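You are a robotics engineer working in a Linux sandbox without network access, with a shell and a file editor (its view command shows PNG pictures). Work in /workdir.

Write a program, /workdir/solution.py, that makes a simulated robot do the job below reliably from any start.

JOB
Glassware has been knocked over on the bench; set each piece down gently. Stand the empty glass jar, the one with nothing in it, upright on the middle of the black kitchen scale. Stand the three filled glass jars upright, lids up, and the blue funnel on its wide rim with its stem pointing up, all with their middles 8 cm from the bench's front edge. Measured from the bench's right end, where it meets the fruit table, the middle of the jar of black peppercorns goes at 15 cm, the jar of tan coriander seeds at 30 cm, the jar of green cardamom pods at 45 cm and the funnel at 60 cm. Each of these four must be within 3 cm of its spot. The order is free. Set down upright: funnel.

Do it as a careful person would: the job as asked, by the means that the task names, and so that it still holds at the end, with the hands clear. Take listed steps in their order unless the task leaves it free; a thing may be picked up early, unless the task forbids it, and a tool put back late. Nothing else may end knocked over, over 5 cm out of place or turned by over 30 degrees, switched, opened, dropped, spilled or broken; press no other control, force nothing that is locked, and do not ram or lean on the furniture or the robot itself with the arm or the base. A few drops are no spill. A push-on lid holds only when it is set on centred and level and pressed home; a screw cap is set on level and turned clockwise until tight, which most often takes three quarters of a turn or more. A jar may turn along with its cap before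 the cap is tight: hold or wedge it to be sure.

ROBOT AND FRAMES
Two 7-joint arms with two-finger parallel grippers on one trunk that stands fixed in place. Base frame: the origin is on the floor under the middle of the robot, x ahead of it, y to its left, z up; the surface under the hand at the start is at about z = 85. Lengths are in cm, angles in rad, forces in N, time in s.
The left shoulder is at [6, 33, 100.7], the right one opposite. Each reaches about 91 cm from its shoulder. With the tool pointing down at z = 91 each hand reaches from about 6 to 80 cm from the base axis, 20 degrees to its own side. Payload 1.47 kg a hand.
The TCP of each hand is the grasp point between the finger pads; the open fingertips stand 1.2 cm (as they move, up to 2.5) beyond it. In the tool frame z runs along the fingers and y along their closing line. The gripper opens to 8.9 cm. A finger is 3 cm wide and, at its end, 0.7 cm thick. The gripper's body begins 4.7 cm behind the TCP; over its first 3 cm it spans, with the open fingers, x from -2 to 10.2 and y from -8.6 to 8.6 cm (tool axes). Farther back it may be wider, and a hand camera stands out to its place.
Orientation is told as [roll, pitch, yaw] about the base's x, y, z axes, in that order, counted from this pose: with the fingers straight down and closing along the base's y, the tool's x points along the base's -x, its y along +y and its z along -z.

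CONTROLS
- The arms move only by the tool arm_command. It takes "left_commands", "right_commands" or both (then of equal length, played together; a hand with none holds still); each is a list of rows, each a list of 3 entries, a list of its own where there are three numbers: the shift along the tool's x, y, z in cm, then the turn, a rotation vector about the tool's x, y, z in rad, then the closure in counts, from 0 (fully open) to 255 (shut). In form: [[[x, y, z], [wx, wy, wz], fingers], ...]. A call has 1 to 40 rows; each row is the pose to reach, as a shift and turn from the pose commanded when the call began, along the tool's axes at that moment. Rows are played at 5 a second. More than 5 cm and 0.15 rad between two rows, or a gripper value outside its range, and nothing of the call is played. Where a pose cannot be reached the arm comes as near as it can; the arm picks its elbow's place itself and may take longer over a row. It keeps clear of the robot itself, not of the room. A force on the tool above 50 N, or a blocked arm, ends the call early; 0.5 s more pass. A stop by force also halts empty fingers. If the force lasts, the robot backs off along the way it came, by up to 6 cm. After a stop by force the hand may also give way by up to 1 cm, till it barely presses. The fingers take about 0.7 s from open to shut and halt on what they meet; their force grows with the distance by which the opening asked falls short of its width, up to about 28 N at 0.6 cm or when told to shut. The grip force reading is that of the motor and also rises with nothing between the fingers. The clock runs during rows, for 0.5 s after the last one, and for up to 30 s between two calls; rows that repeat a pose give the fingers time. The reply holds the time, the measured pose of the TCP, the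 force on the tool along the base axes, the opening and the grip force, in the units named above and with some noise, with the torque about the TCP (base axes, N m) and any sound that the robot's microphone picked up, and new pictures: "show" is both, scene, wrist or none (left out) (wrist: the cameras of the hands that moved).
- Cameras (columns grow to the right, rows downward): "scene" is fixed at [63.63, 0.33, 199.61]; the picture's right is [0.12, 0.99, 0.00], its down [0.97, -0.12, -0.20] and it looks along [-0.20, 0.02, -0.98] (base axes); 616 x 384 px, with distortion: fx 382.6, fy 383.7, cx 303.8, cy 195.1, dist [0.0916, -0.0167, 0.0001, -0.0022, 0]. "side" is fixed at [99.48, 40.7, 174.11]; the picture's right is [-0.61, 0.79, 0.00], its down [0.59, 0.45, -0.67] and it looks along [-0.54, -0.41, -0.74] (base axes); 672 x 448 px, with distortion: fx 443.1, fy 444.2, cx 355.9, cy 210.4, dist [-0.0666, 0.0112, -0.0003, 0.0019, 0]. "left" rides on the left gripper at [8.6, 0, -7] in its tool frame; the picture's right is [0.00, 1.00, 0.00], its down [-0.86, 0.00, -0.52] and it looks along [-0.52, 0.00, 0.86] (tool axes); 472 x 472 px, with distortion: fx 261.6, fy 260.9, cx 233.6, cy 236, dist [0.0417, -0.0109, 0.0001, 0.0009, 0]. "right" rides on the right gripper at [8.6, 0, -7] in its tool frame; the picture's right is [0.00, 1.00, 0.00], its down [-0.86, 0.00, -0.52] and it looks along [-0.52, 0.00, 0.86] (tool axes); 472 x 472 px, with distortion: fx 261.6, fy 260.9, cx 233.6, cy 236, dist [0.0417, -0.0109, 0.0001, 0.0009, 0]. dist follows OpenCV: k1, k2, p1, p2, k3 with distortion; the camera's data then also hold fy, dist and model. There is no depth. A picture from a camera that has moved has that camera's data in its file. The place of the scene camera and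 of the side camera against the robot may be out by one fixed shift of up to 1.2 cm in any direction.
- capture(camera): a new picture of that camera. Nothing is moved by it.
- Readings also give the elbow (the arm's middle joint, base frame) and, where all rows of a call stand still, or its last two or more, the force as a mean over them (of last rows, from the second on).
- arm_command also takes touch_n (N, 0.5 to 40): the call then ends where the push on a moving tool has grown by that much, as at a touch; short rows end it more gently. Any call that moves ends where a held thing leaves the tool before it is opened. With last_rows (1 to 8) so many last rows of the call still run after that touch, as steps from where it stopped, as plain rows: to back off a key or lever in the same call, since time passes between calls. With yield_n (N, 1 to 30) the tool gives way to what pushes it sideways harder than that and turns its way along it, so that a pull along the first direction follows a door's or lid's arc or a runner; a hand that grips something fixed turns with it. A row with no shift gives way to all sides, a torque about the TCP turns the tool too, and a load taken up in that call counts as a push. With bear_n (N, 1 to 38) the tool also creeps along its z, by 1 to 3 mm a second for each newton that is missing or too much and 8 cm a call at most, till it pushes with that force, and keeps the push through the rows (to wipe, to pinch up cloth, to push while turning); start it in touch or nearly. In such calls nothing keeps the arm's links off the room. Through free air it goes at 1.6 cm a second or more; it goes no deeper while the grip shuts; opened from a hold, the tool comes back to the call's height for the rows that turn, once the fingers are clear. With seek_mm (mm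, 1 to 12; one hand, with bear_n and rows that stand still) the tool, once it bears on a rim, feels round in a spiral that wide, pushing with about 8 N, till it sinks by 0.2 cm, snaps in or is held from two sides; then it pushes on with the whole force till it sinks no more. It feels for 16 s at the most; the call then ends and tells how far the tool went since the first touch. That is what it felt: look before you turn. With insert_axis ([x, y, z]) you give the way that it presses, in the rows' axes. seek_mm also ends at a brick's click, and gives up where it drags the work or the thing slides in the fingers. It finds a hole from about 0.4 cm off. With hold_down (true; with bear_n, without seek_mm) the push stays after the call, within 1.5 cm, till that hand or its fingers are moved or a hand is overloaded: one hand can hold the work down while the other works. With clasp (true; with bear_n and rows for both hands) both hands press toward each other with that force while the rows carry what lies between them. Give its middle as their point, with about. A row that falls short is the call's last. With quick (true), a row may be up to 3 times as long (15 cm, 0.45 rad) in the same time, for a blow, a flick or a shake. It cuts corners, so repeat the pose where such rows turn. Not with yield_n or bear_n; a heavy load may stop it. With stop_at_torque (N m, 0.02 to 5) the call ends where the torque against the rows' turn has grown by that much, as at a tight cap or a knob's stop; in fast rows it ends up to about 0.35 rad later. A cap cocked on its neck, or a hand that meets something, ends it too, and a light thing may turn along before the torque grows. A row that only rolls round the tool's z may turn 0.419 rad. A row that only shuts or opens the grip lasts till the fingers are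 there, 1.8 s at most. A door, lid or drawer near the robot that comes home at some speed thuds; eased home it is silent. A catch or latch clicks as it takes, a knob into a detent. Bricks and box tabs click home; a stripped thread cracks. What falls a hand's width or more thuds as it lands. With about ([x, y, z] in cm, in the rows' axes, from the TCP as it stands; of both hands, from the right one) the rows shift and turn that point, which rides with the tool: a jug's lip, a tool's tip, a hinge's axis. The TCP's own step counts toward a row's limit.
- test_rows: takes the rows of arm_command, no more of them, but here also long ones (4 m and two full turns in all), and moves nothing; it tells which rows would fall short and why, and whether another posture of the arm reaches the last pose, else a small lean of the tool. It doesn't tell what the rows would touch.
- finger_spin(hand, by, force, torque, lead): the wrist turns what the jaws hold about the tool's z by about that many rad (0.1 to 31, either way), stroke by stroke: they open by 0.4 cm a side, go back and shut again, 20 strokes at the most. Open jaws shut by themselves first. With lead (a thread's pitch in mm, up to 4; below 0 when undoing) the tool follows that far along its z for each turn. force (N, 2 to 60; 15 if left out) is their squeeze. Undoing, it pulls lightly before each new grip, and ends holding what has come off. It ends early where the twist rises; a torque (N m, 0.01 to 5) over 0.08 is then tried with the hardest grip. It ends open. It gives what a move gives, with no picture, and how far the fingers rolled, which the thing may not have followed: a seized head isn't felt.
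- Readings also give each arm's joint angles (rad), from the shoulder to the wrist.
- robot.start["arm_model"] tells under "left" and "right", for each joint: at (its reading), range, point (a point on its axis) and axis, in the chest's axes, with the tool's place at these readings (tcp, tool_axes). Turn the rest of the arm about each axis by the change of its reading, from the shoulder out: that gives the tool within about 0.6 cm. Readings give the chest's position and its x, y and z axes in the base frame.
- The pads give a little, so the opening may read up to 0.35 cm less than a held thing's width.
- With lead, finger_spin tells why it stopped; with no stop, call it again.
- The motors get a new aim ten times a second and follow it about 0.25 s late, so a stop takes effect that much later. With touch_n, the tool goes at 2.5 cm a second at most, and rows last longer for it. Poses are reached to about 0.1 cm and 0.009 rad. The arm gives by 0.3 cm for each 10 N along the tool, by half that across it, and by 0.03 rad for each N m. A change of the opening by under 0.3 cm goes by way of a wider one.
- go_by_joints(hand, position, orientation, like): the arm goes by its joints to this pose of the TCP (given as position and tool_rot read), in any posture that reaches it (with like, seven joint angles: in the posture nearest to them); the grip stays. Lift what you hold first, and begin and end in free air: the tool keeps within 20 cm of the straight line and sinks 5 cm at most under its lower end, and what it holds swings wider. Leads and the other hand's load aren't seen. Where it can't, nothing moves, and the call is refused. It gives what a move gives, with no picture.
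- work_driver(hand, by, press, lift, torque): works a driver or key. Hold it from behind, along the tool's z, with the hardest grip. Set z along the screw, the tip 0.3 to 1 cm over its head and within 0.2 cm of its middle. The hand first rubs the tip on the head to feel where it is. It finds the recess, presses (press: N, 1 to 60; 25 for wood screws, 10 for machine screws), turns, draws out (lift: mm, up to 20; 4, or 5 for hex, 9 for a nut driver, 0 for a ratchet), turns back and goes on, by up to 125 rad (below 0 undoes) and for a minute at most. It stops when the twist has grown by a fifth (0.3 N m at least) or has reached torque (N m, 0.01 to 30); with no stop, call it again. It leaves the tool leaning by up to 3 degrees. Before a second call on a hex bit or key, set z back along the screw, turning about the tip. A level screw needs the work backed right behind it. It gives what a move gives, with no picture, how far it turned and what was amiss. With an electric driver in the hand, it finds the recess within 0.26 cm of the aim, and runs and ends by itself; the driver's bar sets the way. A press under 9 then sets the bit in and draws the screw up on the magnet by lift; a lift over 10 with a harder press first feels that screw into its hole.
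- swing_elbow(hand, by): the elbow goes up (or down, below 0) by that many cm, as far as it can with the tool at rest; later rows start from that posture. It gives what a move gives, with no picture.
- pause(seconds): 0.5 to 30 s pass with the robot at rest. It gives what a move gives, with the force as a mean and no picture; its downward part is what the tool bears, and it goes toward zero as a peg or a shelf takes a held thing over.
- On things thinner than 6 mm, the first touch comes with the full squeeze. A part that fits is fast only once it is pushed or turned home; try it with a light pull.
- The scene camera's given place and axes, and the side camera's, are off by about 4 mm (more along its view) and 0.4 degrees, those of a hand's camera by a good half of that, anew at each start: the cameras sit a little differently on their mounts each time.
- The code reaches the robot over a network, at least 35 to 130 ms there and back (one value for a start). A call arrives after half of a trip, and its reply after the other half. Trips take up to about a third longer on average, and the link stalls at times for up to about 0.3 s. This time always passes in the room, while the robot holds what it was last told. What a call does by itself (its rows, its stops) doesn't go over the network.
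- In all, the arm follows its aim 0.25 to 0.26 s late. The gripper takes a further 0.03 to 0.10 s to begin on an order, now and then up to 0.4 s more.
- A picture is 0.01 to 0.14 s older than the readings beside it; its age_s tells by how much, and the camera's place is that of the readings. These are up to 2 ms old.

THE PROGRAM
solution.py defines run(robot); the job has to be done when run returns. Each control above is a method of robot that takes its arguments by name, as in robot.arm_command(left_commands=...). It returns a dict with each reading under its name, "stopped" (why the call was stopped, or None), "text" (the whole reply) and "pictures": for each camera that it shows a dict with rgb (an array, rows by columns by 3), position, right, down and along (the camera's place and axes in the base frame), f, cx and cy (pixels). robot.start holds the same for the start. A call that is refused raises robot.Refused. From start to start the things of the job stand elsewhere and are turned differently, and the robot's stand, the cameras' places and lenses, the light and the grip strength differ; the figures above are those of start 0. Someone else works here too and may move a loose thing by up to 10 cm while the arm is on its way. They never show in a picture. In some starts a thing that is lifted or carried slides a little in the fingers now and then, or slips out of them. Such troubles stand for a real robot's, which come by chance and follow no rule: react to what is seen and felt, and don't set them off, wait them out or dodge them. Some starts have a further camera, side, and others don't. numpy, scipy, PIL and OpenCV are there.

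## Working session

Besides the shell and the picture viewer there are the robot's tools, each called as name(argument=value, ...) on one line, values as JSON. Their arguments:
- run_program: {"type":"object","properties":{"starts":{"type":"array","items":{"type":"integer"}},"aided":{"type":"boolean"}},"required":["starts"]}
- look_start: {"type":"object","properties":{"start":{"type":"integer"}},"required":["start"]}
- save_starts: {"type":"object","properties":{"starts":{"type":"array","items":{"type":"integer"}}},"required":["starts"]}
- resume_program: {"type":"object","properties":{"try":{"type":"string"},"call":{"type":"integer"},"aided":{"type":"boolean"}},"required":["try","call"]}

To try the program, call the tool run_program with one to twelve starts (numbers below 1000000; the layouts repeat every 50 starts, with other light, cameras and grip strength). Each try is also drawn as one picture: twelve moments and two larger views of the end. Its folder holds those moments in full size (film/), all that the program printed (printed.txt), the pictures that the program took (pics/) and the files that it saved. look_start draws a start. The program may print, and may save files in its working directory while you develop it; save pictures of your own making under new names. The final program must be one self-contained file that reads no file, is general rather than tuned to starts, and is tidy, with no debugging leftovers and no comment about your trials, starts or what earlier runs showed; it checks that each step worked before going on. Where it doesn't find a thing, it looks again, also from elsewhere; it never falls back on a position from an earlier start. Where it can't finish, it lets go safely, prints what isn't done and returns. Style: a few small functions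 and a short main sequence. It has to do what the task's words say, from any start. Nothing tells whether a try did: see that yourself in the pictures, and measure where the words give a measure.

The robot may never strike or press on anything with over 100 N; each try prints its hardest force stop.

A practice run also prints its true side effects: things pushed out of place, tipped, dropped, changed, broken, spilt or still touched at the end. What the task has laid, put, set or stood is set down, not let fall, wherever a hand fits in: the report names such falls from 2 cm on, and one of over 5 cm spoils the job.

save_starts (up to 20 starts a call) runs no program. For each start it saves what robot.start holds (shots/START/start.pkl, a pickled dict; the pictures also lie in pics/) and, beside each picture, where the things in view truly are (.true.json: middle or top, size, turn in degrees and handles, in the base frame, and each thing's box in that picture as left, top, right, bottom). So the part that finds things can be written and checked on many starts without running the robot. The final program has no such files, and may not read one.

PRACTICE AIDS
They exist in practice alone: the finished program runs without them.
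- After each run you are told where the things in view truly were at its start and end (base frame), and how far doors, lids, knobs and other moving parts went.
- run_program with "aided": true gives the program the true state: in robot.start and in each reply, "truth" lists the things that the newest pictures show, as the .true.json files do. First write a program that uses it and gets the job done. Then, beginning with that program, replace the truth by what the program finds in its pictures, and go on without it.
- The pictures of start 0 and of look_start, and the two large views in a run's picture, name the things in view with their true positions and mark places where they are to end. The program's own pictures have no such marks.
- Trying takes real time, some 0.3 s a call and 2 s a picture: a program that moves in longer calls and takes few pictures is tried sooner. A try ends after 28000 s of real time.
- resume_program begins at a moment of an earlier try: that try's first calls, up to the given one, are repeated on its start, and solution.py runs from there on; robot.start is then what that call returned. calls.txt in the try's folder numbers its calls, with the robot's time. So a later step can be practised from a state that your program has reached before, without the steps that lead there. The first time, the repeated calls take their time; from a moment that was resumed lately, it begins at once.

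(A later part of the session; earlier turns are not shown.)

```bash
cd /workdir && wc -l src/*.py && cat src/a_head.py src/b_see.py src/c_find.py
```

```text
  194 src/a_head.py
  144 src/b_see.py
  209 src/c_find.py
  143 src/d_arm.py
  141 src/e_plan.py
  135 src/f_do.py
  966 total
"""Stands four glass jars and a funnel on their spots. Lengths are in cm, angles in rad.

Each round surveys the bench with the hand cameras, picks one piece that is not yet in
place, and carries it there. The job ends when a survey shows every piece on its spot.
"""
import contextlib
import itertools
import operator
from dataclasses import dataclass, replace

import cv2
import numpy as np
from scipy import ndimage, optimize, stats
from scipy.spatial.transform import Rotation

BENCH_Z = 85.0
FROM_FRONT = 8.0
FROM_END = {"pepper jar": 15.0, "coriander jar": 30.0, "cardamom jar": 45.0, "funnel": 60.0}
PIECES = ["pepper jar", "coriander jar", "cardamom jar", "empty jar", "funnel"]

# Round parts as (height along the axis, radius) of their rings.
GLASS = [(0.05, 2.42), (0.35, 2.62), (6.3, 2.62), (7.7, 2.25)]
LID = [(7.72, 2.45), (8.18, 2.54), (9.5, 2.54)]
CONE = [(0.0, 5.75), (0.45, 5.72), (7.0, 0.95)]
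STEM = [(7.0, 0.95), (12.5, 0.56)]
FUNNEL_SLOPE = np.arctan2(CONE[0][1] - STEM[-1][1], STEM[-1][0])
FUNNEL_SAG = 0.45
SCALE_SIZE = np.array([22.0, 17.0, 1.8])
SCALE_PAN_SHIFT = 1.3
RIM_HEIGHT = 8.0
RIM_SHADOW = 0.7

# Where the hands take their pictures, as x, y, z and pitch; they rest at the last pose.
SURVEY = {
    "left": [(56, 58, 116, -0.54), (52, 16, 118, -0.54), (34, 14, 120, -0.26),
             (40, 28, 114, -0.87), (36, 42, 120, -0.26)],
    "right": [(58, -36, 116, -0.54), (50, -13, 118, -0.54), (34, -14, 120, -0.26),
              (40, -30, 114, -0.87), (36, -40, 120, -0.26)],
}
SURVEY_SHIFTS = [(0, 0, 0), (4, 9, -2), (-6, -9, 3)]
# Grips, as the height along the piece's axis and how far the TCP stays short of it.
STEM_GRIP, TOP_GRIP, SIDE_GRIP = (8.8, 1.7), (7.2, 0.0), (5.3, 0.8)
TRAVEL_Z = 108.0
MOST_TRESPASS = 20.0
LIFTS = (3, 4.5, 6, 8, 10, 13, 16)
# Plans are rated by their cost: tight passes, lean, lift and joints near their limits.
COST = operator.attrgetter("cost")
RISKY = 6.0
ROUNDS = 25

UP = np.array([0.0, 0.0, 1.0])
FINGERS_DOWN = np.diag([-1.0, 1.0, -1.0])
FULL_OPENING = 8.9


class Trouble(Exception):
    """A step did not work out."""


# ---------------------------------------------------------------- geometry

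def heading(angle):
    return np.array([np.cos(angle), np.sin(angle), 0.0])


def turn(vector):
    return Rotation.from_rotvec(vector).as_matrix()


def tool_axes(yaw, pitch):
    """Level jaws. A positive pitch swings the fingers toward yaw and lowers the camera."""
    return Rotation.from_euler("yz", [-pitch, yaw]).as_matrix() @ FINGERS_DOWN


@dataclass
class Pose:
    """The TCP's position, and the tool's axes as columns."""
    position: np.ndarray
    axes: np.ndarray

    def carry(self, points):
        return points @ self.axes.T + self.position

    def raised(self, by):
        return Pose(self.position + by * UP, self.axes)

    def at_height(self, z):
        return self.raised(z - self.position[2])

    def gap(self, other):
        """The shift and the turn to another pose, along this one's axes."""
        return (self.axes.T @ (other.position - self.position),
                Rotation.from_matrix(self.axes.T @ other.axes).as_rotvec())

    def toward(self, other, count):
        shift, rotation = self.gap(other)
        return [Pose(self.carry(shift * share), self.axes @ turn(rotation * share))
                for share in np.arange(1, count + 1) / count]


def box_points(low, high, step=1.5):
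    sides = [np.linspace(a, b, int(abs(b - a) / step) + 2) for a, b in zip(low, high)]
    return np.array(list(itertools.product(*sides)))


def fingertip(opening):
    """How far the fingertips stand beyond the TCP; they swing out as they close."""
    return np.sqrt(5.5 ** 2 - (opening / 2 - 0.87) ** 2) - 3.0


def finger_parts(opening):
    """Convex point sets, in the tool frame, of both pads and their linkages."""
    y, z = opening / 2, fingertip(opening)
    pad = np.vstack([box_points((-1.5, y, z - 1), (1.5, y + 0.7, z)),
                     box_points((-1.5, y, z - 4.5), (1.5, y + 1.3, z - 1.5))])
    link = np.vstack([box_points((-1.7, y + 0.3, z - 5), (1.7, y + 2.2, z - 3.7)),
                      box_points((-1.9, y + 1.0, z - 7.5), (1.9, y + 4.1, z - 5.5)),
                      box_points((-1.9, 1.2, -9.5), (1.9, 5.0, -8.0))])
    return [part * [1, side, 1] for part in (pad, link) for side in (1, -1)]


def hand_points(opening):
    """Points, in the tool frame, that outline the whole hand with its camera."""
    palm = box_points((-2.0, -2.5, -7.7), (2.0, 2.5, -4.9))
    camera = box_points((4.0, -2.2, -10.5), (10.2, 2.2, -5.8), 2.2)
    wrist = [[4.4 * np.cos(a), 4.8 * np.sin(a), z]
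             for a in np.arange(12) * np.pi / 6 for z in range(-25, -8, 3)]
    return np.vstack(finger_parts(opening) + [palm, camera, wrist])


@dataclass
class Piece:
    """A jar or the funnel: the middle of its foot (base or wide rim) and its axis."""
    name: str
    foot: np.ndarray
    axis: np.ndarray

    @property
    def parts(self):
        return (CONE, STEM) if self.name == "funnel" else (GLASS, LID)

    @property
    def length(self):
        return self.parts[1][-1][0]

    @property
    def opening(self):
        """How wide the fingers open for it."""
        return 5.0 if self.name == "funnel" else 7.7

    @property
    def middle(self):
        return self.at(self.length / 2)

    @property
    def upright(self):
        return self.axis[2] > 0.97

    @property
    def bearing(self):
        return np.arctan2(self.axis[1], self.axis[0])

    def at(self, height):
        return self.foot + height * self.axis

    def rings(self, profile, count=24):
        u = np.cross(self.axis, [0.31, 0.53, 0.79])
        u /= np.linalg.norm(u)
        angles = np.arange(count) * 2 * np.pi / count
        circle = np.outer(np.cos(angles), u) + np.outer(np.sin(angles), np.cross(self.axis, u))
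        return np.vstack([self.at(height) + radius * circle for height, radius in profile])

    def radius(self, height):
        return np.interp(height, *np.array(self.parts[0] + self.parts[1]).T)

    def surface(self):
        return self.rings([(h, self.radius(h)) for h in np.linspace(0, self.length, 8)], 12)

    def covers(self, points, margin):
        height = (points - self.foot) @ self.axis
        across = np.linalg.norm(points - self.foot - height[..., None] * self.axis, axis=-1)
        return ((height > -0.3) & (height < self.length + margin)
                & (across < self.radius(height) + margin))

    def moved(self, rotation, shift):
        return replace(self, foot=rotation @ self.foot + shift, axis=rotation @ self.axis)

    def in_tool(self, pose):
        return self.moved(pose.axes.T, -pose.axes.T @ pose.position)

    def resting(self, level):
        """The same piece raised or lowered until it touches that level."""
        return self.moved(np.eye(3), UP * (level - self.surface()[:, 2].min()))


# ---------------------------------------------------------------- pictures

def soft(*margins):
    """+1 where all margins are met well, -1 where one is missed badly."""
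    return np.clip(np.minimum.reduce(margins), -1, 1).astype(np.float32)


class View:
    """A hand camera's picture, as maps of colours taken relative to the bench's colour."""

    def __init__(self, picture, hand):
        self.camera = picture
        self.position = np.array(picture["position"])
        rgb = cv2.GaussianBlur(picture["rgb"].astype(np.float32), (0, 0), 0.8)
        self.open = ~self.silhouette(map(hand.pose.carry, finger_parts(hand.opening)))
        self.open[int(0.877 * len(rgb)):] = False
        reddish = self.open & (rgb[..., 0] > 1.3 * rgb[..., 1]) & (rgb[..., 0] > 60)
        if reddish.mean() > 0.1:
            hand.bench_colour = np.median(rgb[reddish], axis=0)
        red, green, blue = np.log((rgb + 4) / (hand.bench_colour + 4)).transpose(2, 0, 1)
        pale = green - red
        yellow = 0.02 + 0.39 * pale - (blue - green)
        glare = rgb[..., 0] > max(0.93 * np.percentile(rgb[..., 0], 99.9), 200)
        self.light = rgb.sum(axis=2) / float(hand.bench_colour.sum())
        self.bench = self.open & (np.abs(yellow) < 0.06) & (np.abs(pale - 0.04) < 0.21)
        self.dark = self.open & ~self.bench & (self.light < 0.75)
        self.solid = -soft((0.05 - np.abs(yellow)) / 0.03, (0.26 - pale) / 0.05) * self.open
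        gold = soft((yellow - 0.2) / 0.1, (0.47 - pale) / 0.04,
                    (self.light - 0.3 - 0.5 * np.clip(1.5 - 2 * yellow, 0, 1)) / 0.2)
        self.lid = np.where(glare, 0.8, gold) * self.open
        self.gold = np.maximum(gold, 0) * self.open
        self.blue = soft((blue - red - 0.85) / 0.2, (pale - 0.42) / 0.1) * self.open
        self.green = (pale > 0.48) & (yellow > 0.25) & ~glare
        self.tan = (pale > 0.15) & (pale < 0.42) & (yellow > 0.2)
        self.grain = self.edge_directions(np.log(self.light + 0.2)) * self.open[..., None]

    def silhouette(self, bodies):
        """The pixels that these convex sets of points cover, with a margin."""
        mask = np.zeros(self.camera["rgb"].shape[:2], np.uint8)
        for points in bodies:
            cv2.fillConvexPoly(mask, cv2.convexHull(self.project(points).astype(np.int32)), 1)
        return cv2.dilate(mask, np.ones((13, 13), np.uint8)) > 0

    @staticmethod
    def edge_directions(image):
        """Per pixel, cosine and sine of twice the gradient's angle, faint edges included."""
        dx, dy = (cv2.Sobel(image, cv2.CV_32F, *order, scale=1 / 8) for order in ((1, 0), (0, 1)))
        xx, yy, xy = (cv2.GaussianBlur(p, (0, 0), 1.3) for p in (dx * dx, dy * dy, dx * dy))
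        return np.dstack([xx - yy, 2 * xy]) / (xx + yy + 1e-4)[..., None]

    def project(self, points):
        c = self.camera
        rays = points - self.position
        depth = np.maximum(rays @ c["along"], 0.5)
        x, y = rays @ c["right"] / depth, rays @ c["down"] / depth
        k1, k2, p1, p2, k3 = c["dist"]
        r2 = np.minimum(x * x + y * y, 2.5)
        gain = 1 + r2 * (k1 + r2 * (k2 + r2 * k3))
        column = c["f"] * (x * gain + 2 * p1 * x * y + p2 * (r2 + 2 * x * x)) + c["cx"]
        row = c["fy"] * (y * gain + p1 * (r2 + 2 * y * y) + 2 * p2 * x * y) + c["cy"]
        return np.stack([column, row], axis=-1)

    def sample(self, points, *images):
        """The images' values where the points appear; 0 outside of the picture."""
        column, row = np.moveaxis(np.rint(self.project(points)).astype(int), -1, 0)
        rows, columns = self.open.shape
        inside = (column >= 0) & (column < columns) & (row >= 0) & (row < rows)
        return [image[row * inside, column * inside] * inside for image in images]

    def draw(self, piece):
        """The window round a piece, its parts' masks and outlines there, and pixels per cm."""
        depth = max((piece.middle - self.position) @ self.camera["along"], 3.0)
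        zoom = self.camera["f"] / depth
        outlines = [cv2.convexHull(self.project(piece.rings(part)).astype(np.float32))[:, 0]
                    for part in piece.parts]
        corners, size = np.vstack(outlines), self.open.shape[::-1]
        low = np.clip(corners.min(axis=0) - zoom - 2, 0, size).astype(int)
        high = np.clip(corners.max(axis=0) + zoom + 2, 0, size).astype(int)
        if (high - low).min() < 3:
            return None
        masks = []
        for outline in outlines:
            mask = np.zeros((high - low)[::-1], np.uint8)
            cv2.fillConvexPoly(mask, ((outline - low) * 16).astype(np.int32), 255, cv2.LINE_AA, 4)
            masks.append(mask.astype(np.float32) / 255)
        return np.s_[low[1]:high[1], low[0]:high[0]], masks, outlines, zoom

    def edge_along(self, outline):
        """The length, in pixels, over which the picture has an edge along this outline."""
        loop = np.vstack([outline, outline[:1]])
        walked = np.r_[0, np.cumsum(np.linalg.norm(np.diff(loop, axis=0), axis=1))]
        stations = np.linspace(0, walked[-1], 97)
        x, y = (np.interp(stations, walked, c).astype(np.float32) for c in loop.T)
        angle = 2 * np.arctan2(np.diff(x), -np.diff(y))
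        grain = cv2.remap(self.grain, (x[None, 1:] + x[:-1]) / 2, (y[None, 1:] + y[:-1]) / 2,
                          cv2.INTER_LINEAR)[0]
        return (grain[:, 0] @ np.cos(angle) + grain[:, 1] @ np.sin(angle)) * stations[1]


def evidence(piece, view):
    """How well the picture shows this piece, and how much of it is in sight, in pixels."""
    drawn = view.draw(piece)
    if drawn is None:
        return 0.0, 0.0
    window, (lower, upper), outlines, zoom = drawn
    whole = np.maximum(lower, upper)
    in_sight = (whole * view.open[window]).sum()
    if piece.name == "funnel":
        return (whole * view.blue[window]).sum(), in_sight
    halo = cv2.dilate(whole, np.ones((2 * int(0.7 * zoom) + 1,) * 2, np.uint8)) - whole
    area = (1.5 * (upper * view.lid[window] - halo * view.gold[window])
            + 0.3 * whole * view.solid[window])
    return area.sum() + 0.5 * zoom * sum(map(view.edge_along, outlines)), in_sight


def match(piece, views):
    """Evidence for the piece per pixel in sight: 0.6 or more for a clear sighting."""
    score, in_sight = np.sum([evidence(piece, view) for view in views], axis=0)
    return score / (in_sight + 600)


def refine(piece, views, shifts, turns, pivot):
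    """Shifts the piece along some directions, and turns it about some axes, to fit best."""
    freedom = np.array([[*s, 0, 0, 0] for s in shifts] + [[0, 0, 0, *t / 6] for t in turns])

    def posed(x):
        shift, rotation = np.split(x @ freedom, 2)
        return piece.moved(turn(rotation), pivot - turn(rotation) @ pivot + shift)

    def misfit(x):
        return x @ x - sum(evidence(posed(x), view)[0] for view in views)

    x = np.zeros(len(freedom))
    for size in (0.8, -0.3):
        simplex = np.vstack([x, x + size * np.eye(len(x))])
        x = optimize.minimize(misfit, x, method="Nelder-Mead", options={
            "initial_simplex": simplex, "xatol": 0.05, "fatol": 10, "maxfev": 200}).x
    return posed(x)


def slide_to_fit(piece, views):
    """Refines a resting piece's place and heading."""
    return refine(piece, views, np.eye(3)[:2], [] if piece.upright else [UP], piece.middle)

# ---------------------------------------------------------------- what is on the bench

GRID = np.moveaxis(np.mgrid[10:105, -80:80, 0:20], 0, -1) + UP * (BENCH_Z + 0.5)
PLAN_STEP = 0.25
PLAN = np.moveaxis(np.mgrid[10:81:PLAN_STEP, -75:65:PLAN_STEP, 0:1], 0, -1)[:, :, 0]


def count_views(views, points, *maps):
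    """For each of the named maps, its sum over the views at these points."""
    return np.sum([view.sample(points, *(getattr(view, name) for name in maps))
                   for view in views], axis=0, dtype=np.float32)


@dataclass
class Bench:
    """The bench's front right corner, and the directions into it and along its front edge."""
    corner: np.ndarray
    inward: np.ndarray
    along: np.ndarray

    def measure(self, points):
        return (points - self.corner) @ self.inward, (points - self.corner) @ self.along

    def point(self, from_front, from_end):
        return self.corner + from_front * self.inward + from_end * self.along


def find_bench(views):
    """Fits the front edge, and the right end at the foot of the fruit table's rim."""
    wood, seen = count_views(views, PLAN + UP * BENCH_Z, "bench", "open")
    bare = ndimage.median_filter((seen > 0) & (wood > 0.7 * seen), 3)
    deep, wide = (ndimage.grey_opening(bare, size) for size in ((17, 7), (5, 33)))
    columns, rows = (np.flatnonzero(area)[::4] for area in (deep.any(axis=0), wide.any(axis=1)))
    if min(len(columns), len(rows)) < 25:
        raise Trouble("the bench is not in sight")
    front = PLAN[deep.argmax(axis=0)[columns], columns]
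    slope, offset = stats.siegelslopes(front[:, 0], front[:, 1])
    inward, along = heading(-np.arctan(slope)), heading(np.pi / 2 - np.arctan(slope))
    end = PLAN[rows, wide.argmax(axis=1)[rows]] @ along
    if max(np.median(np.abs(front[:, 0] - slope * front[:, 1] - offset)),
           np.median(np.abs(end - np.median(end)))) > 0.8:
        raise Trouble("the bench's edges are not clear")
    corner = (offset - PLAN_STEP / 2) * inward[0] * inward + (np.median(end) - RIM_SHADOW) * along
    return Bench(corner + UP * BENCH_Z, inward, along)


@dataclass
class Scale:
    """The middle of the scale's top, and its long axis, pointing away from the display."""
    top: np.ndarray
    axis: np.ndarray

    @property
    def sides(self):
        return np.array([self.axis, np.cross(UP, self.axis)])

    def corners(self):
        return self.top + np.array(list(itertools.product((-0.5, 0.5), repeat=2))) * SCALE_SIZE[:2] @ self.sides

    def covers(self, points, margin=0.0):
        return (np.abs((points - self.top) @ self.sides.T) < SCALE_SIZE[:2] / 2 + margin).all(axis=-1)


def find_scale(views, bench):
    """Finds the black rectangle of the scale's size."""
    points = PLAN + UP * (BENCH_Z + SCALE_SIZE[2])
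    wood, dark = count_views(views, points, "bench", "dark")
    black = np.where(wood > 0, -1.0, np.where(dark > 0, 1.0, -0.3)).astype(np.float32)
    black[np.minimum(*bench.measure(points)) < 0] = -0.1
    patch = np.moveaxis(np.mgrid[-60:61, -60:61, 0:1], 0, -1)[:, :, 0] * PLAN_STEP
    options = []
    for angle in np.radians(np.arange(-90, 90, 2)):
        shape = Scale(np.zeros(3), heading(angle)).covers(patch).astype(np.float32)
        fit = cv2.filter2D(black, -1, shape / shape.sum(), borderType=cv2.BORDER_CONSTANT)
        options.append((fit.max(), points[fit > fit.max() - 0.003].mean(axis=0), angle))
    fit, top, angle = max(options, key=lambda option: option[0])
    if fit < 0.3:
        raise Trouble("the scale is not in sight")
    return Scale(top, heading(angle))


def find_heights(views, bench, scale):
    """How high things may stand over each cell: up to where some view sees the bench."""
    wood, = count_views(views, GRID, "bench")
    heights = ndimage.grey_opening(np.cumprod(wood == 0, axis=2).sum(axis=2), (2, 2))
    from_front, from_end = bench.measure(GRID[:, :, 0])
    heights[scale.covers(GRID[:, :, 0], 0.7)] = np.ceil(SCALE_SIZE[2])
    heights[from_front < 1] = 0
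    return np.where(from_end < 1, np.maximum(heights, RIM_HEIGHT), heights)


def colour_peaks(views, colour, height, blur, bench, scale):
    """The places in reach, that high over the bench or the scale, that show this colour."""
    points = PLAN[::2, ::2] + UP * (BENCH_Z + height)
    points[scale.covers(points), 2] += SCALE_SIZE[2]
    total, seen = count_views(views, points, colour, "open")
    agreed = ndimage.gaussian_filter(total / (seen + 1), blur / (2 * PLAN_STEP))
    peaks = (agreed == ndimage.maximum_filter(agreed, 9)) & (agreed > -0.15)
    peaks &= (np.minimum(*bench.measure(points)) > 0) & (seen > 0)
    return points[peaks][np.argsort(-agreed[peaks])]


def guesses(name, views, bench, scale):
    """Rough poses, standing and lying, that put the lid or the cone on its colour."""
    colour, slope, mark, blur, places, tries = (
        ("blue", FUNNEL_SLOPE, 2.5, 2.0, 2, 4) if name == "funnel" else ("lid", 0, 8.6, 0.8, 20, 2))
    lying = [heading(a) * np.cos(slope) - UP * np.sin(slope) for a in np.arange(16) * np.pi / 8]
    for axes in ([UP], lying):
        height = Piece(name, np.zeros(3), axes[0]).resting(0).at(mark)[2]
        for point in colour_peaks(views, colour, height, blur, bench, scale)[:places]:
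            poses = [Piece(name, point - mark * axis, axis) for axis in axes]
            yield from sorted(poses, key=lambda pose: -match(pose, views))[:tries]


def isolation(piece, heights):
    """The share of the piece's surroundings that is bare bench or the scale."""
    footprint = piece.covers(GRID, 0.5).any(axis=2)
    ring = ndimage.binary_dilation(footprint, iterations=2) & ~footprint
    return np.mean(heights[ring] < 3)


def gilding(jar, views):
    """The share of the jar's lid that shows gold, as glare on steel or paper does not."""
    gold, seen = count_views(views, jar.rings([(7.9, 2.3), (8.6, 2.3)], 12), "gold", "open")
    return gold.sum() / (seen.sum() + 10)


def sightings(name, views, bench, scale, heights):
    """The distinct pieces of one shape that the views show, each with how clearly."""
    fits = [slide_to_fit(guess, views) for guess in guesses(name, views, bench, scale)
            if match(guess, views) > 0.1]
    rated = [(match(piece, views) * isolation(piece, heights)
              * (1 if name == "funnel" else min(1, 4 * gilding(piece, views))), piece) for piece in fits]
    kept = []
    for clearness, piece in sorted(rated, key=lambda entry: -entry[0]):
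        spine = np.array([piece.at(height) for height in np.linspace(1, piece.length - 1, 4)])
        if clearness > 0.26 and not any(other.covers(spine, 1.2).any() for _, other in kept):
            kept.append((clearness, piece))
    return kept


def contents(jar, views, scale):
    """How much the jar's glass looks like holding pepper, coriander, cardamom or nothing."""
    samples = [np.zeros((1, 3))]
    for view in views:
        drawn = view.draw(jar)
        if drawn is None:
            continue
        window, (glass, lid), _, zoom = drawn
        brush = np.ones((int(0.7 * zoom) | 1,) * 2, np.uint8)
        inside = (cv2.erode(glass, brush) > 0.5) & (cv2.dilate(lid, brush) < 0.5)
        around = (np.maximum(glass, lid) == 0) & view.open[window]
        if around.any():
            tan, green, light = view.tan[window], view.green[window], view.light[window]
            black = np.clip(2.5 - 3.3 * light / np.median(light[around]), 0, 1)
            black[tan | green | view.silhouette([scale.corners()])[window]] = 0
            samples.append(np.dstack([black, tan, green])[inside & view.open[window]])
    shares = np.vstack(samples).mean(axis=0)
    return np.append(shares, max(0, 0.4 - 1.5 * shares.sum()))


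class Scene:
    """What a survey shows. The places where the jars were last help to tell them apart."""

    def __init__(self, views, bench, last):
        self.bench = bench
        self.scale = find_scale(views, bench)
        self.heights = find_heights(views, bench, self.scale)
        jars, funnels = (sightings(name, views, bench, self.scale, self.heights)
                         for name in ("jar", "funnel"))
        self.pieces = {"funnel": funnels[0][1]} if funnels else {}
        scores = np.full((4, len(jars) + 4), 0.4)
        for column, (clearness, jar) in enumerate(jars):
            strayed = [np.linalg.norm(last[name].middle - jar.middle) if name in last else 5
                       for name in PIECES[:4]]
            trust = np.interp(strayed, (3, 5, 80), (1.4, 1.0, 0.4))
            scores[:, column] = min(clearness, 0.6) * (trust + contents(jar, views, self.scale))
        for row, column in zip(*optimize.linear_sum_assignment(scores, maximize=True)):
            if column < len(jars):
                self.pieces[PIECES[row]] = replace(jars[column][1], name=PIECES[row])
        self.last = {**last, **self.pieces}

    def goal(self, name):
        """The piece as it is to stand."""
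        if name == "empty jar":
            return Piece(name, self.scale.top + SCALE_PAN_SHIFT * self.scale.axis, UP)
        return Piece(name, self.bench.point(FROM_FRONT, FROM_END[name]), UP)

    def in_place(self, name):
        piece, goal = self.pieces.get(name), self.goal(name)
        return bool(piece and piece.upright and np.linalg.norm(piece.foot - goal.foot) < 1.5)

    def room_for(self, name):
        """A function: how far points keep from all things but this piece and the bench."""
        own = [piece.covers(GRID, 1.3).any(axis=2) for piece in self.pieces.values()]
        clutter = np.where(np.any(own, axis=0), 0, self.heights)
        solid = (GRID[..., 2] < BENCH_Z + clutter[..., None]) | (
            self.scale.covers(GRID) & (GRID[..., 2] < self.scale.top[2]))
        for other in self.pieces.values():
            if other.name != name:
                margin = 2 if other.name == "funnel" else 1
                solid |= ndimage.binary_dilation(other.covers(GRID, 0.1), iterations=margin)
        solid = np.logical_or.accumulate(solid[..., ::-1], axis=2)[..., ::-1]
        solid = np.pad(solid, ((0, 0), (0, 0), (0, 6)))
        distance = np.where(solid, 0.5 - ndimage.distance_transform_edt(solid),
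                            ndimage.distance_transform_edt(~solid) - 0.5)
        return lambda points: ndimage.map_coordinates(
            distance, (points - GRID[0, 0, 0]).T, order=1, mode="nearest").min()
```

```bash
cd /workdir && cat src/d_arm.py src/e_plan.py
```

```text
# ---------------------------------------------------------------- arms

class Chain:
    """An arm's kinematics, for many postures at once."""
    SEEDS = np.array([[0, 0.3, 0, 1.2, 0, 1, roll] for roll in (-2, 0, 2)])
    LEAST_BEND = 0.6

    def __init__(self, start, side):
        model = {key: np.array(value) for key, value in start["arm_model"][side].items()}
        chest = Pose(np.array(start["chest position"]), np.array(start["chest axes"]).T)
        self.zero, self.limits = model["at"], model["range"].T
        self.points, self.axes = chest.carry(model["point"]), model["axis"] @ chest.axes.T
        self.tool = Pose(chest.carry(model["tcp"]), chest.axes @ model["tool_axes"].T)

    def forward(self, joints):
        """The TCP's positions and axes, and the Jacobians with 30 cm counted as one rad."""
        rotation, shift, points, axes = np.tile(np.eye(3), (len(joints), 1, 1)), 0, [], []
        for point, axis, angles in zip(self.points, self.axes, (joints - self.zero).T):
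            points.append(rotation @ point + shift)
            axes.append(rotation @ axis)
            rotation = rotation @ turn(np.outer(angles, axis))
            shift = points[-1] - rotation @ point
        position = rotation @ self.tool.position + shift
        jacobian = np.dstack([np.cross(axes, position - points) / 30, axes]).transpose(1, 2, 0)
        return position, rotation @ self.tool.axes, jacobian

    def solve(self, joints, poses, steps):
        """Elbow-up postures at the poses, and their slack to the limits (-1: out of reach)."""
        positions, axes = np.array([p.position for p in poses]), np.array([p.axes for p in poses])
        for left in range(steps, 0, -1):
            position, tool, jacobian = self.forward(joints)
            error = np.hstack([(positions - position) / 30,
                               Rotation.from_matrix(axes @ tool.transpose(0, 2, 1)).as_rotvec()])
            pull = joints[..., None] * np.eye(7)[:, [2]] * (-0.2 if left > 4 else 0)
            across = jacobian.transpose(0, 2, 1)
            change = (pull + across @ np.linalg.solve(
                jacobian @ across + 0.003 * np.eye(6), error[..., None] - jacobian @ pull))[..., 0]
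            change /= np.maximum(1, np.abs(change).max(axis=1, keepdims=True) / 0.4)
            joints = np.clip(joints + change, *self.limits)
        slack = np.minimum(joints - self.limits[0], self.limits[1] - joints).min(axis=1)
        reached = (np.linalg.norm(error, axis=1) < 0.015) & (joints[:, 3] > self.LEAST_BEND)
        return joints, np.where(reached, slack, -1)

    def postures(self, poses):
        """The best posture at each pose, and its slack."""
        tried = [self.solve(np.tile(seed, (len(poses), 1)), poses, 40) for seed in self.SEEDS]
        joints, slack = map(np.array, zip(*tried))
        return joints[slack.argmax(axis=0), np.arange(len(poses))], slack.max(axis=0)

    def slack_along(self, routes):
        """The least slack on each of these routes of equally many poses."""
        stations = list(zip(*routes))
        joints, least = self.postures(stations[0])
        for poses in stations[1:]:
            joints, slack = self.solve(joints, poses, 10)
            least = np.minimum(least, slack)
        return least


class Hand:
    """One arm with its gripper and camera."""

    def __init__(self, robot, side):
        self.robot, self.side = robot, side
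        self.chain = Chain(robot.start, side)
        self.closure = 0
        self.bench_colour = np.array([160.0, 100.0, 85.0])
        self.read(robot.start)

    def read(self, reply):
        rotation = Rotation.from_euler("xyz", reply[f"{self.side}_tool_rot"]).as_matrix()
        self.pose = Pose(np.array(reply[f"{self.side}_position"]), rotation @ FINGERS_DOWN)
        self.opening = reply[f"{self.side}_width"]
        return reply

    def commands(self, poses):
        rows = [[*(part.tolist() for part in self.pose.gap(pose)), self.closure] for pose in poses]
        return {f"{self.side}_commands": rows}

    def path(self, goal, step):
        shift, rotation = map(np.linalg.norm, self.pose.gap(goal))
        return self.pose.toward(goal, int(max(shift / step, rotation / 0.1)) + 1)

    def slide(self, goal, step=4.0, **guard):
        """Moves in a straight line. Returns why it was stopped, or None."""
        path = self.path(goal, step)
        for first in range(0, len(path), 40):
            reply = self.robot.arm_command(**self.commands(path[first:first + 40]), **guard)
            if self.read(reply)["stopped"]:
                return reply["stopped"]
        return None

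    def move(self, goal, step=4.0, **guard):
        """Moves in a straight line and checks that it arrived."""
        stopped = self.slide(goal, step, **guard)
        shift, rotation = map(np.linalg.norm, self.pose.gap(goal))
        if stopped or shift > 0.7 or rotation > 0.06:
            raise Trouble(f"the {self.side} hand did not arrive: {stopped or 'it fell short'}")

    def travel(self, goal):
        """Goes to a pose high in free air, with the elbow up."""
        self.read(self.robot.go_by_joints(
            hand=self.side, position=goal.position.tolist(),
            orientation=Rotation.from_matrix(goal.axes @ FINGERS_DOWN).as_euler("xyz").tolist(),
            like=self.chain.postures([goal])[0][0].tolist()))
        if np.linalg.norm(goal.position - self.pose.position) > 2:
            raise Trouble(f"the {self.side} arm did not arrive")

    def reaches(self, poses):
        return "fall short" not in self.robot.test_rows(**self.commands(poses))["text"]

    def grip(self, opening):
        self.closure = round(255 * (1 - opening / FULL_OPENING))
        self.read(self.robot.arm_command(**self.commands([self.pose] * 2)))

    @property
    def laden(self):
        return self.closure == 255 and self.opening > 0.4

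    def holds(self, piece):
        low, high = (0.8, 3.0) if piece.name == "funnel" else (4.2, 5.9)
        return low < self.opening < high

    def look(self):
        return View(self.robot.capture(camera=self.side)["pictures"][self.side], self)

    def survey_pose(self, station, shift=(0, 0, 0)):
        *position, pitch = SURVEY[self.side][station]
        return Pose(np.add(position, shift, dtype=float), tool_axes(np.pi, pitch))

    def rise(self, z):
        """Goes straight up to that height, and goes on if a slip stops it on the way."""
        for _ in range(3):
            if self.pose.position[2] < z - 1:
                self.slide(self.pose.at_height(z), 2.5)

    def rest(self):
        """Rises clear of everything and goes to its side of the bench."""
        self.rise(TRAVEL_Z + 2)
        self.travel(self.survey_pose(-1))
        self.grip(FULL_OPENING)


# ---------------------------------------------------------------- planning

@dataclass
class Plan:
    """One hand's way to move one piece: down to grasp, up by lift, across, down to place."""
    hand: Hand
    piece: Piece
    goal: Piece
    grasp: Pose
    place: Pose
    cost: float
    lift: float = 6.0

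    def crossing(self, count):
        raised = self.grasp.raised(self.lift)
        return [raised] + raised.toward(self.place.raised(self.lift), count)

    def route(self):
        return [self.grasp.at_height(TRAVEL_Z), self.grasp, *self.crossing(6),
                self.place.raised(-1), self.place.at_height(TRAVEL_Z)]

    def trespass(self):
        """How far the fingers or the wrist go onto the side where the other hand rests."""
        y = np.array([pose.carry(np.outer([0, -28], UP))[:, 1] for pose in self.route()])
        return max(0, -y.min() if self.hand.side == "left" else y.max())

    def likeness(self, other):
        apart = np.linalg.norm([self.grasp.gap(other.grasp)[1], self.place.gap(other.place)[1]])
        return max(0, 1 - apart) * (self.hand is other.hand and self.piece.name == other.piece.name)


def grasps(piece):
    """Poses with the jaws round a jar's body or the funnel's stem."""
    if piece.upright:
        stances = itertools.product(range(0, 360, 30), (-40, -20, 0), [0])
    else:
        stances = itertools.product(
            np.degrees(piece.bearing) + [0, 180], range(-65, 26, 10), (0, -15, 15))
    jar_grip = TOP_GRIP if piece.upright else SIDE_GRIP
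    height, back = STEM_GRIP if piece.name == "funnel" else jar_grip
    for yaw, pitch, roll in map(np.radians, stances):
        axes = turn(roll * piece.axis) @ tool_axes(yaw, pitch)
        yield Pose(piece.at(height) - back * axes[:, 2], axes)


def aligned(held, axes, goal):
    """The pose, as near as can be to these axes, that brings the held piece onto its goal."""
    axis = axes @ held.axis
    angle = np.arccos(min(axis @ goal.axis, 1))
    axes = turn(np.cross(axis, goal.axis) / np.sinc(angle / np.pi)) @ axes
    return Pose(goal.foot - axes @ held.foot, axes)


def crowding(clearance):
    """The cost of passing things at this distance."""
    return np.inf if clearance < -0.6 else 0.5 * max(0, 2.2 - clearance) ** 2


def grasp_and_place(piece, goal, room):
    """The pairs of poses at which the open hand fits, each with its cost."""
    outline = hand_points(piece.opening)
    spins = np.arange(12) * np.pi / 6 if goal.upright else [goal.bearing - piece.bearing]

    def cost(pose):
        points = pose.carry(outline)
        over_bench = points[outline[:, 2] < -2.5, 2].min() - BENCH_Z
        lean = 2 * (1 + pose.axes[2, 2]) + 10 * abs(pose.axes[2, 1])
        return crowding(room(points)) + crowding(over_bench - 1.2) + lean

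    for grasp in grasps(piece):
        body = grasp.carry(outline)
        if body[:, 2].min() < BENCH_Z + 0.2 or piece.covers(body, 0.1).any() or cost(grasp) == np.inf:
            continue
        for spin in spins:
            place = aligned(piece.in_tool(grasp), turn(UP * spin) @ grasp.axes, goal)
            total = cost(grasp) + cost(place) + 0.2 * np.linalg.norm(grasp.gap(place)[1])
            if total < np.inf:
                yield grasp, place, total


def with_lift(plan, room):
    """The plan with the lift that best keeps the piece both low and clear of things."""
    held = plan.piece.in_tool(plan.grasp)
    body = np.vstack([held.surface(), hand_points(held.opening - 2.5)[::2]])
    if held.name == "funnel":
        sag = turn(FUNNEL_SAG * np.cross(held.axis, UP @ plan.grasp.axes))
        body = np.vstack([body, held.surface() @ sag.T])
    options = []
    for option in (replace(plan, lift=lift) for lift in LIFTS):
        points = np.vstack([pose.carry(body) for pose in option.crossing(16)[2:]])
        clearance = min(room(points), points[:, 2].min() - BENCH_Z)
        options.append(replace(option, cost=plan.cost + crowding(clearance) + 0.12 * option.lift))
    return min(options, key=COST)


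def plans_between(piece, goal, room, hands, failed):
    """The best few plans to bring the piece onto that goal; none if its place is taken."""
    options = list(grasp_and_place(piece, goal, room))
    if not options or room(goal.surface() + 2.5 * UP) < 0:
        return []
    plans = []
    for hand in hands:
        drafts = [Plan(hand, piece, goal, *option) for option in options]
        for plan, slack in zip(drafts, hand.chain.slack_along([p.route() for p in drafts])):
            if slack > 0.05 and plan.trespass() < MOST_TRESPASS:
                plan.cost += (3 * max(0, 0.55 - slack) + 0.1 * max(0, plan.trespass() - 10)
                              + 0.7 * sum(map(plan.likeness, failed)))
                plans.append(plan)
    lifted = [with_lift(plan, room) for plan in sorted(plans, key=COST)[:20]]
    return sorted((plan for plan in lifted if plan.cost < np.inf), key=COST)


def detours(name, scene, hands, failed):
    """Plans that first set the piece down, turned, where it is easy to take again."""
    piece, room = scene.pieces[name], scene.room_for(name)
    for bearing in np.radians([180, 135, 225]):
        turned = piece.moved(turn(UP * (bearing - piece.bearing)), 0)
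        stops = [turned.moved(np.eye(3), scene.bench.point(*place) - turned.middle).resting(BENCH_Z)
                 for place in itertools.product((20, 26, 32), range(20, 75, 6))]
        stops = [stop for stop in stops if room(stop.surface()) > 3]
        for stop in sorted(stops, key=lambda stop: np.linalg.norm(stop.middle - piece.middle))[:8]:
            onward = plans_between(stop, scene.goal(name), room, hands, [])
            if onward and onward[0].cost < RISKY - 1.5:
                yield from plans_between(piece, stop, room, hands, failed)[:1]


def next_plan(names, scene, hands, failed):
    """The safest plan for any of these pieces, the earlier ones being preferred."""
    names = [name for name in names if name in scene.pieces]
    plans = [plan for name in names for plan in plans_between(
        scene.pieces[name], scene.goal(name), scene.room_for(name), hands, failed)]
    if not any(plan.cost < RISKY for plan in plans):
        others = (plan for name in names for plan in detours(name, scene, hands, failed))
        plans = list(itertools.islice(others, 3)) + plans
    if not plans:
        raise Trouble("no piece that is left is in sight and in reach")
    tried = [plan.piece.name for plan in failed]
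    return min(plans, key=lambda plan: (
        plan.cost + 1.5 * names.index(plan.piece.name) + 0.5 * tried.count(plan.piece.name)))
```

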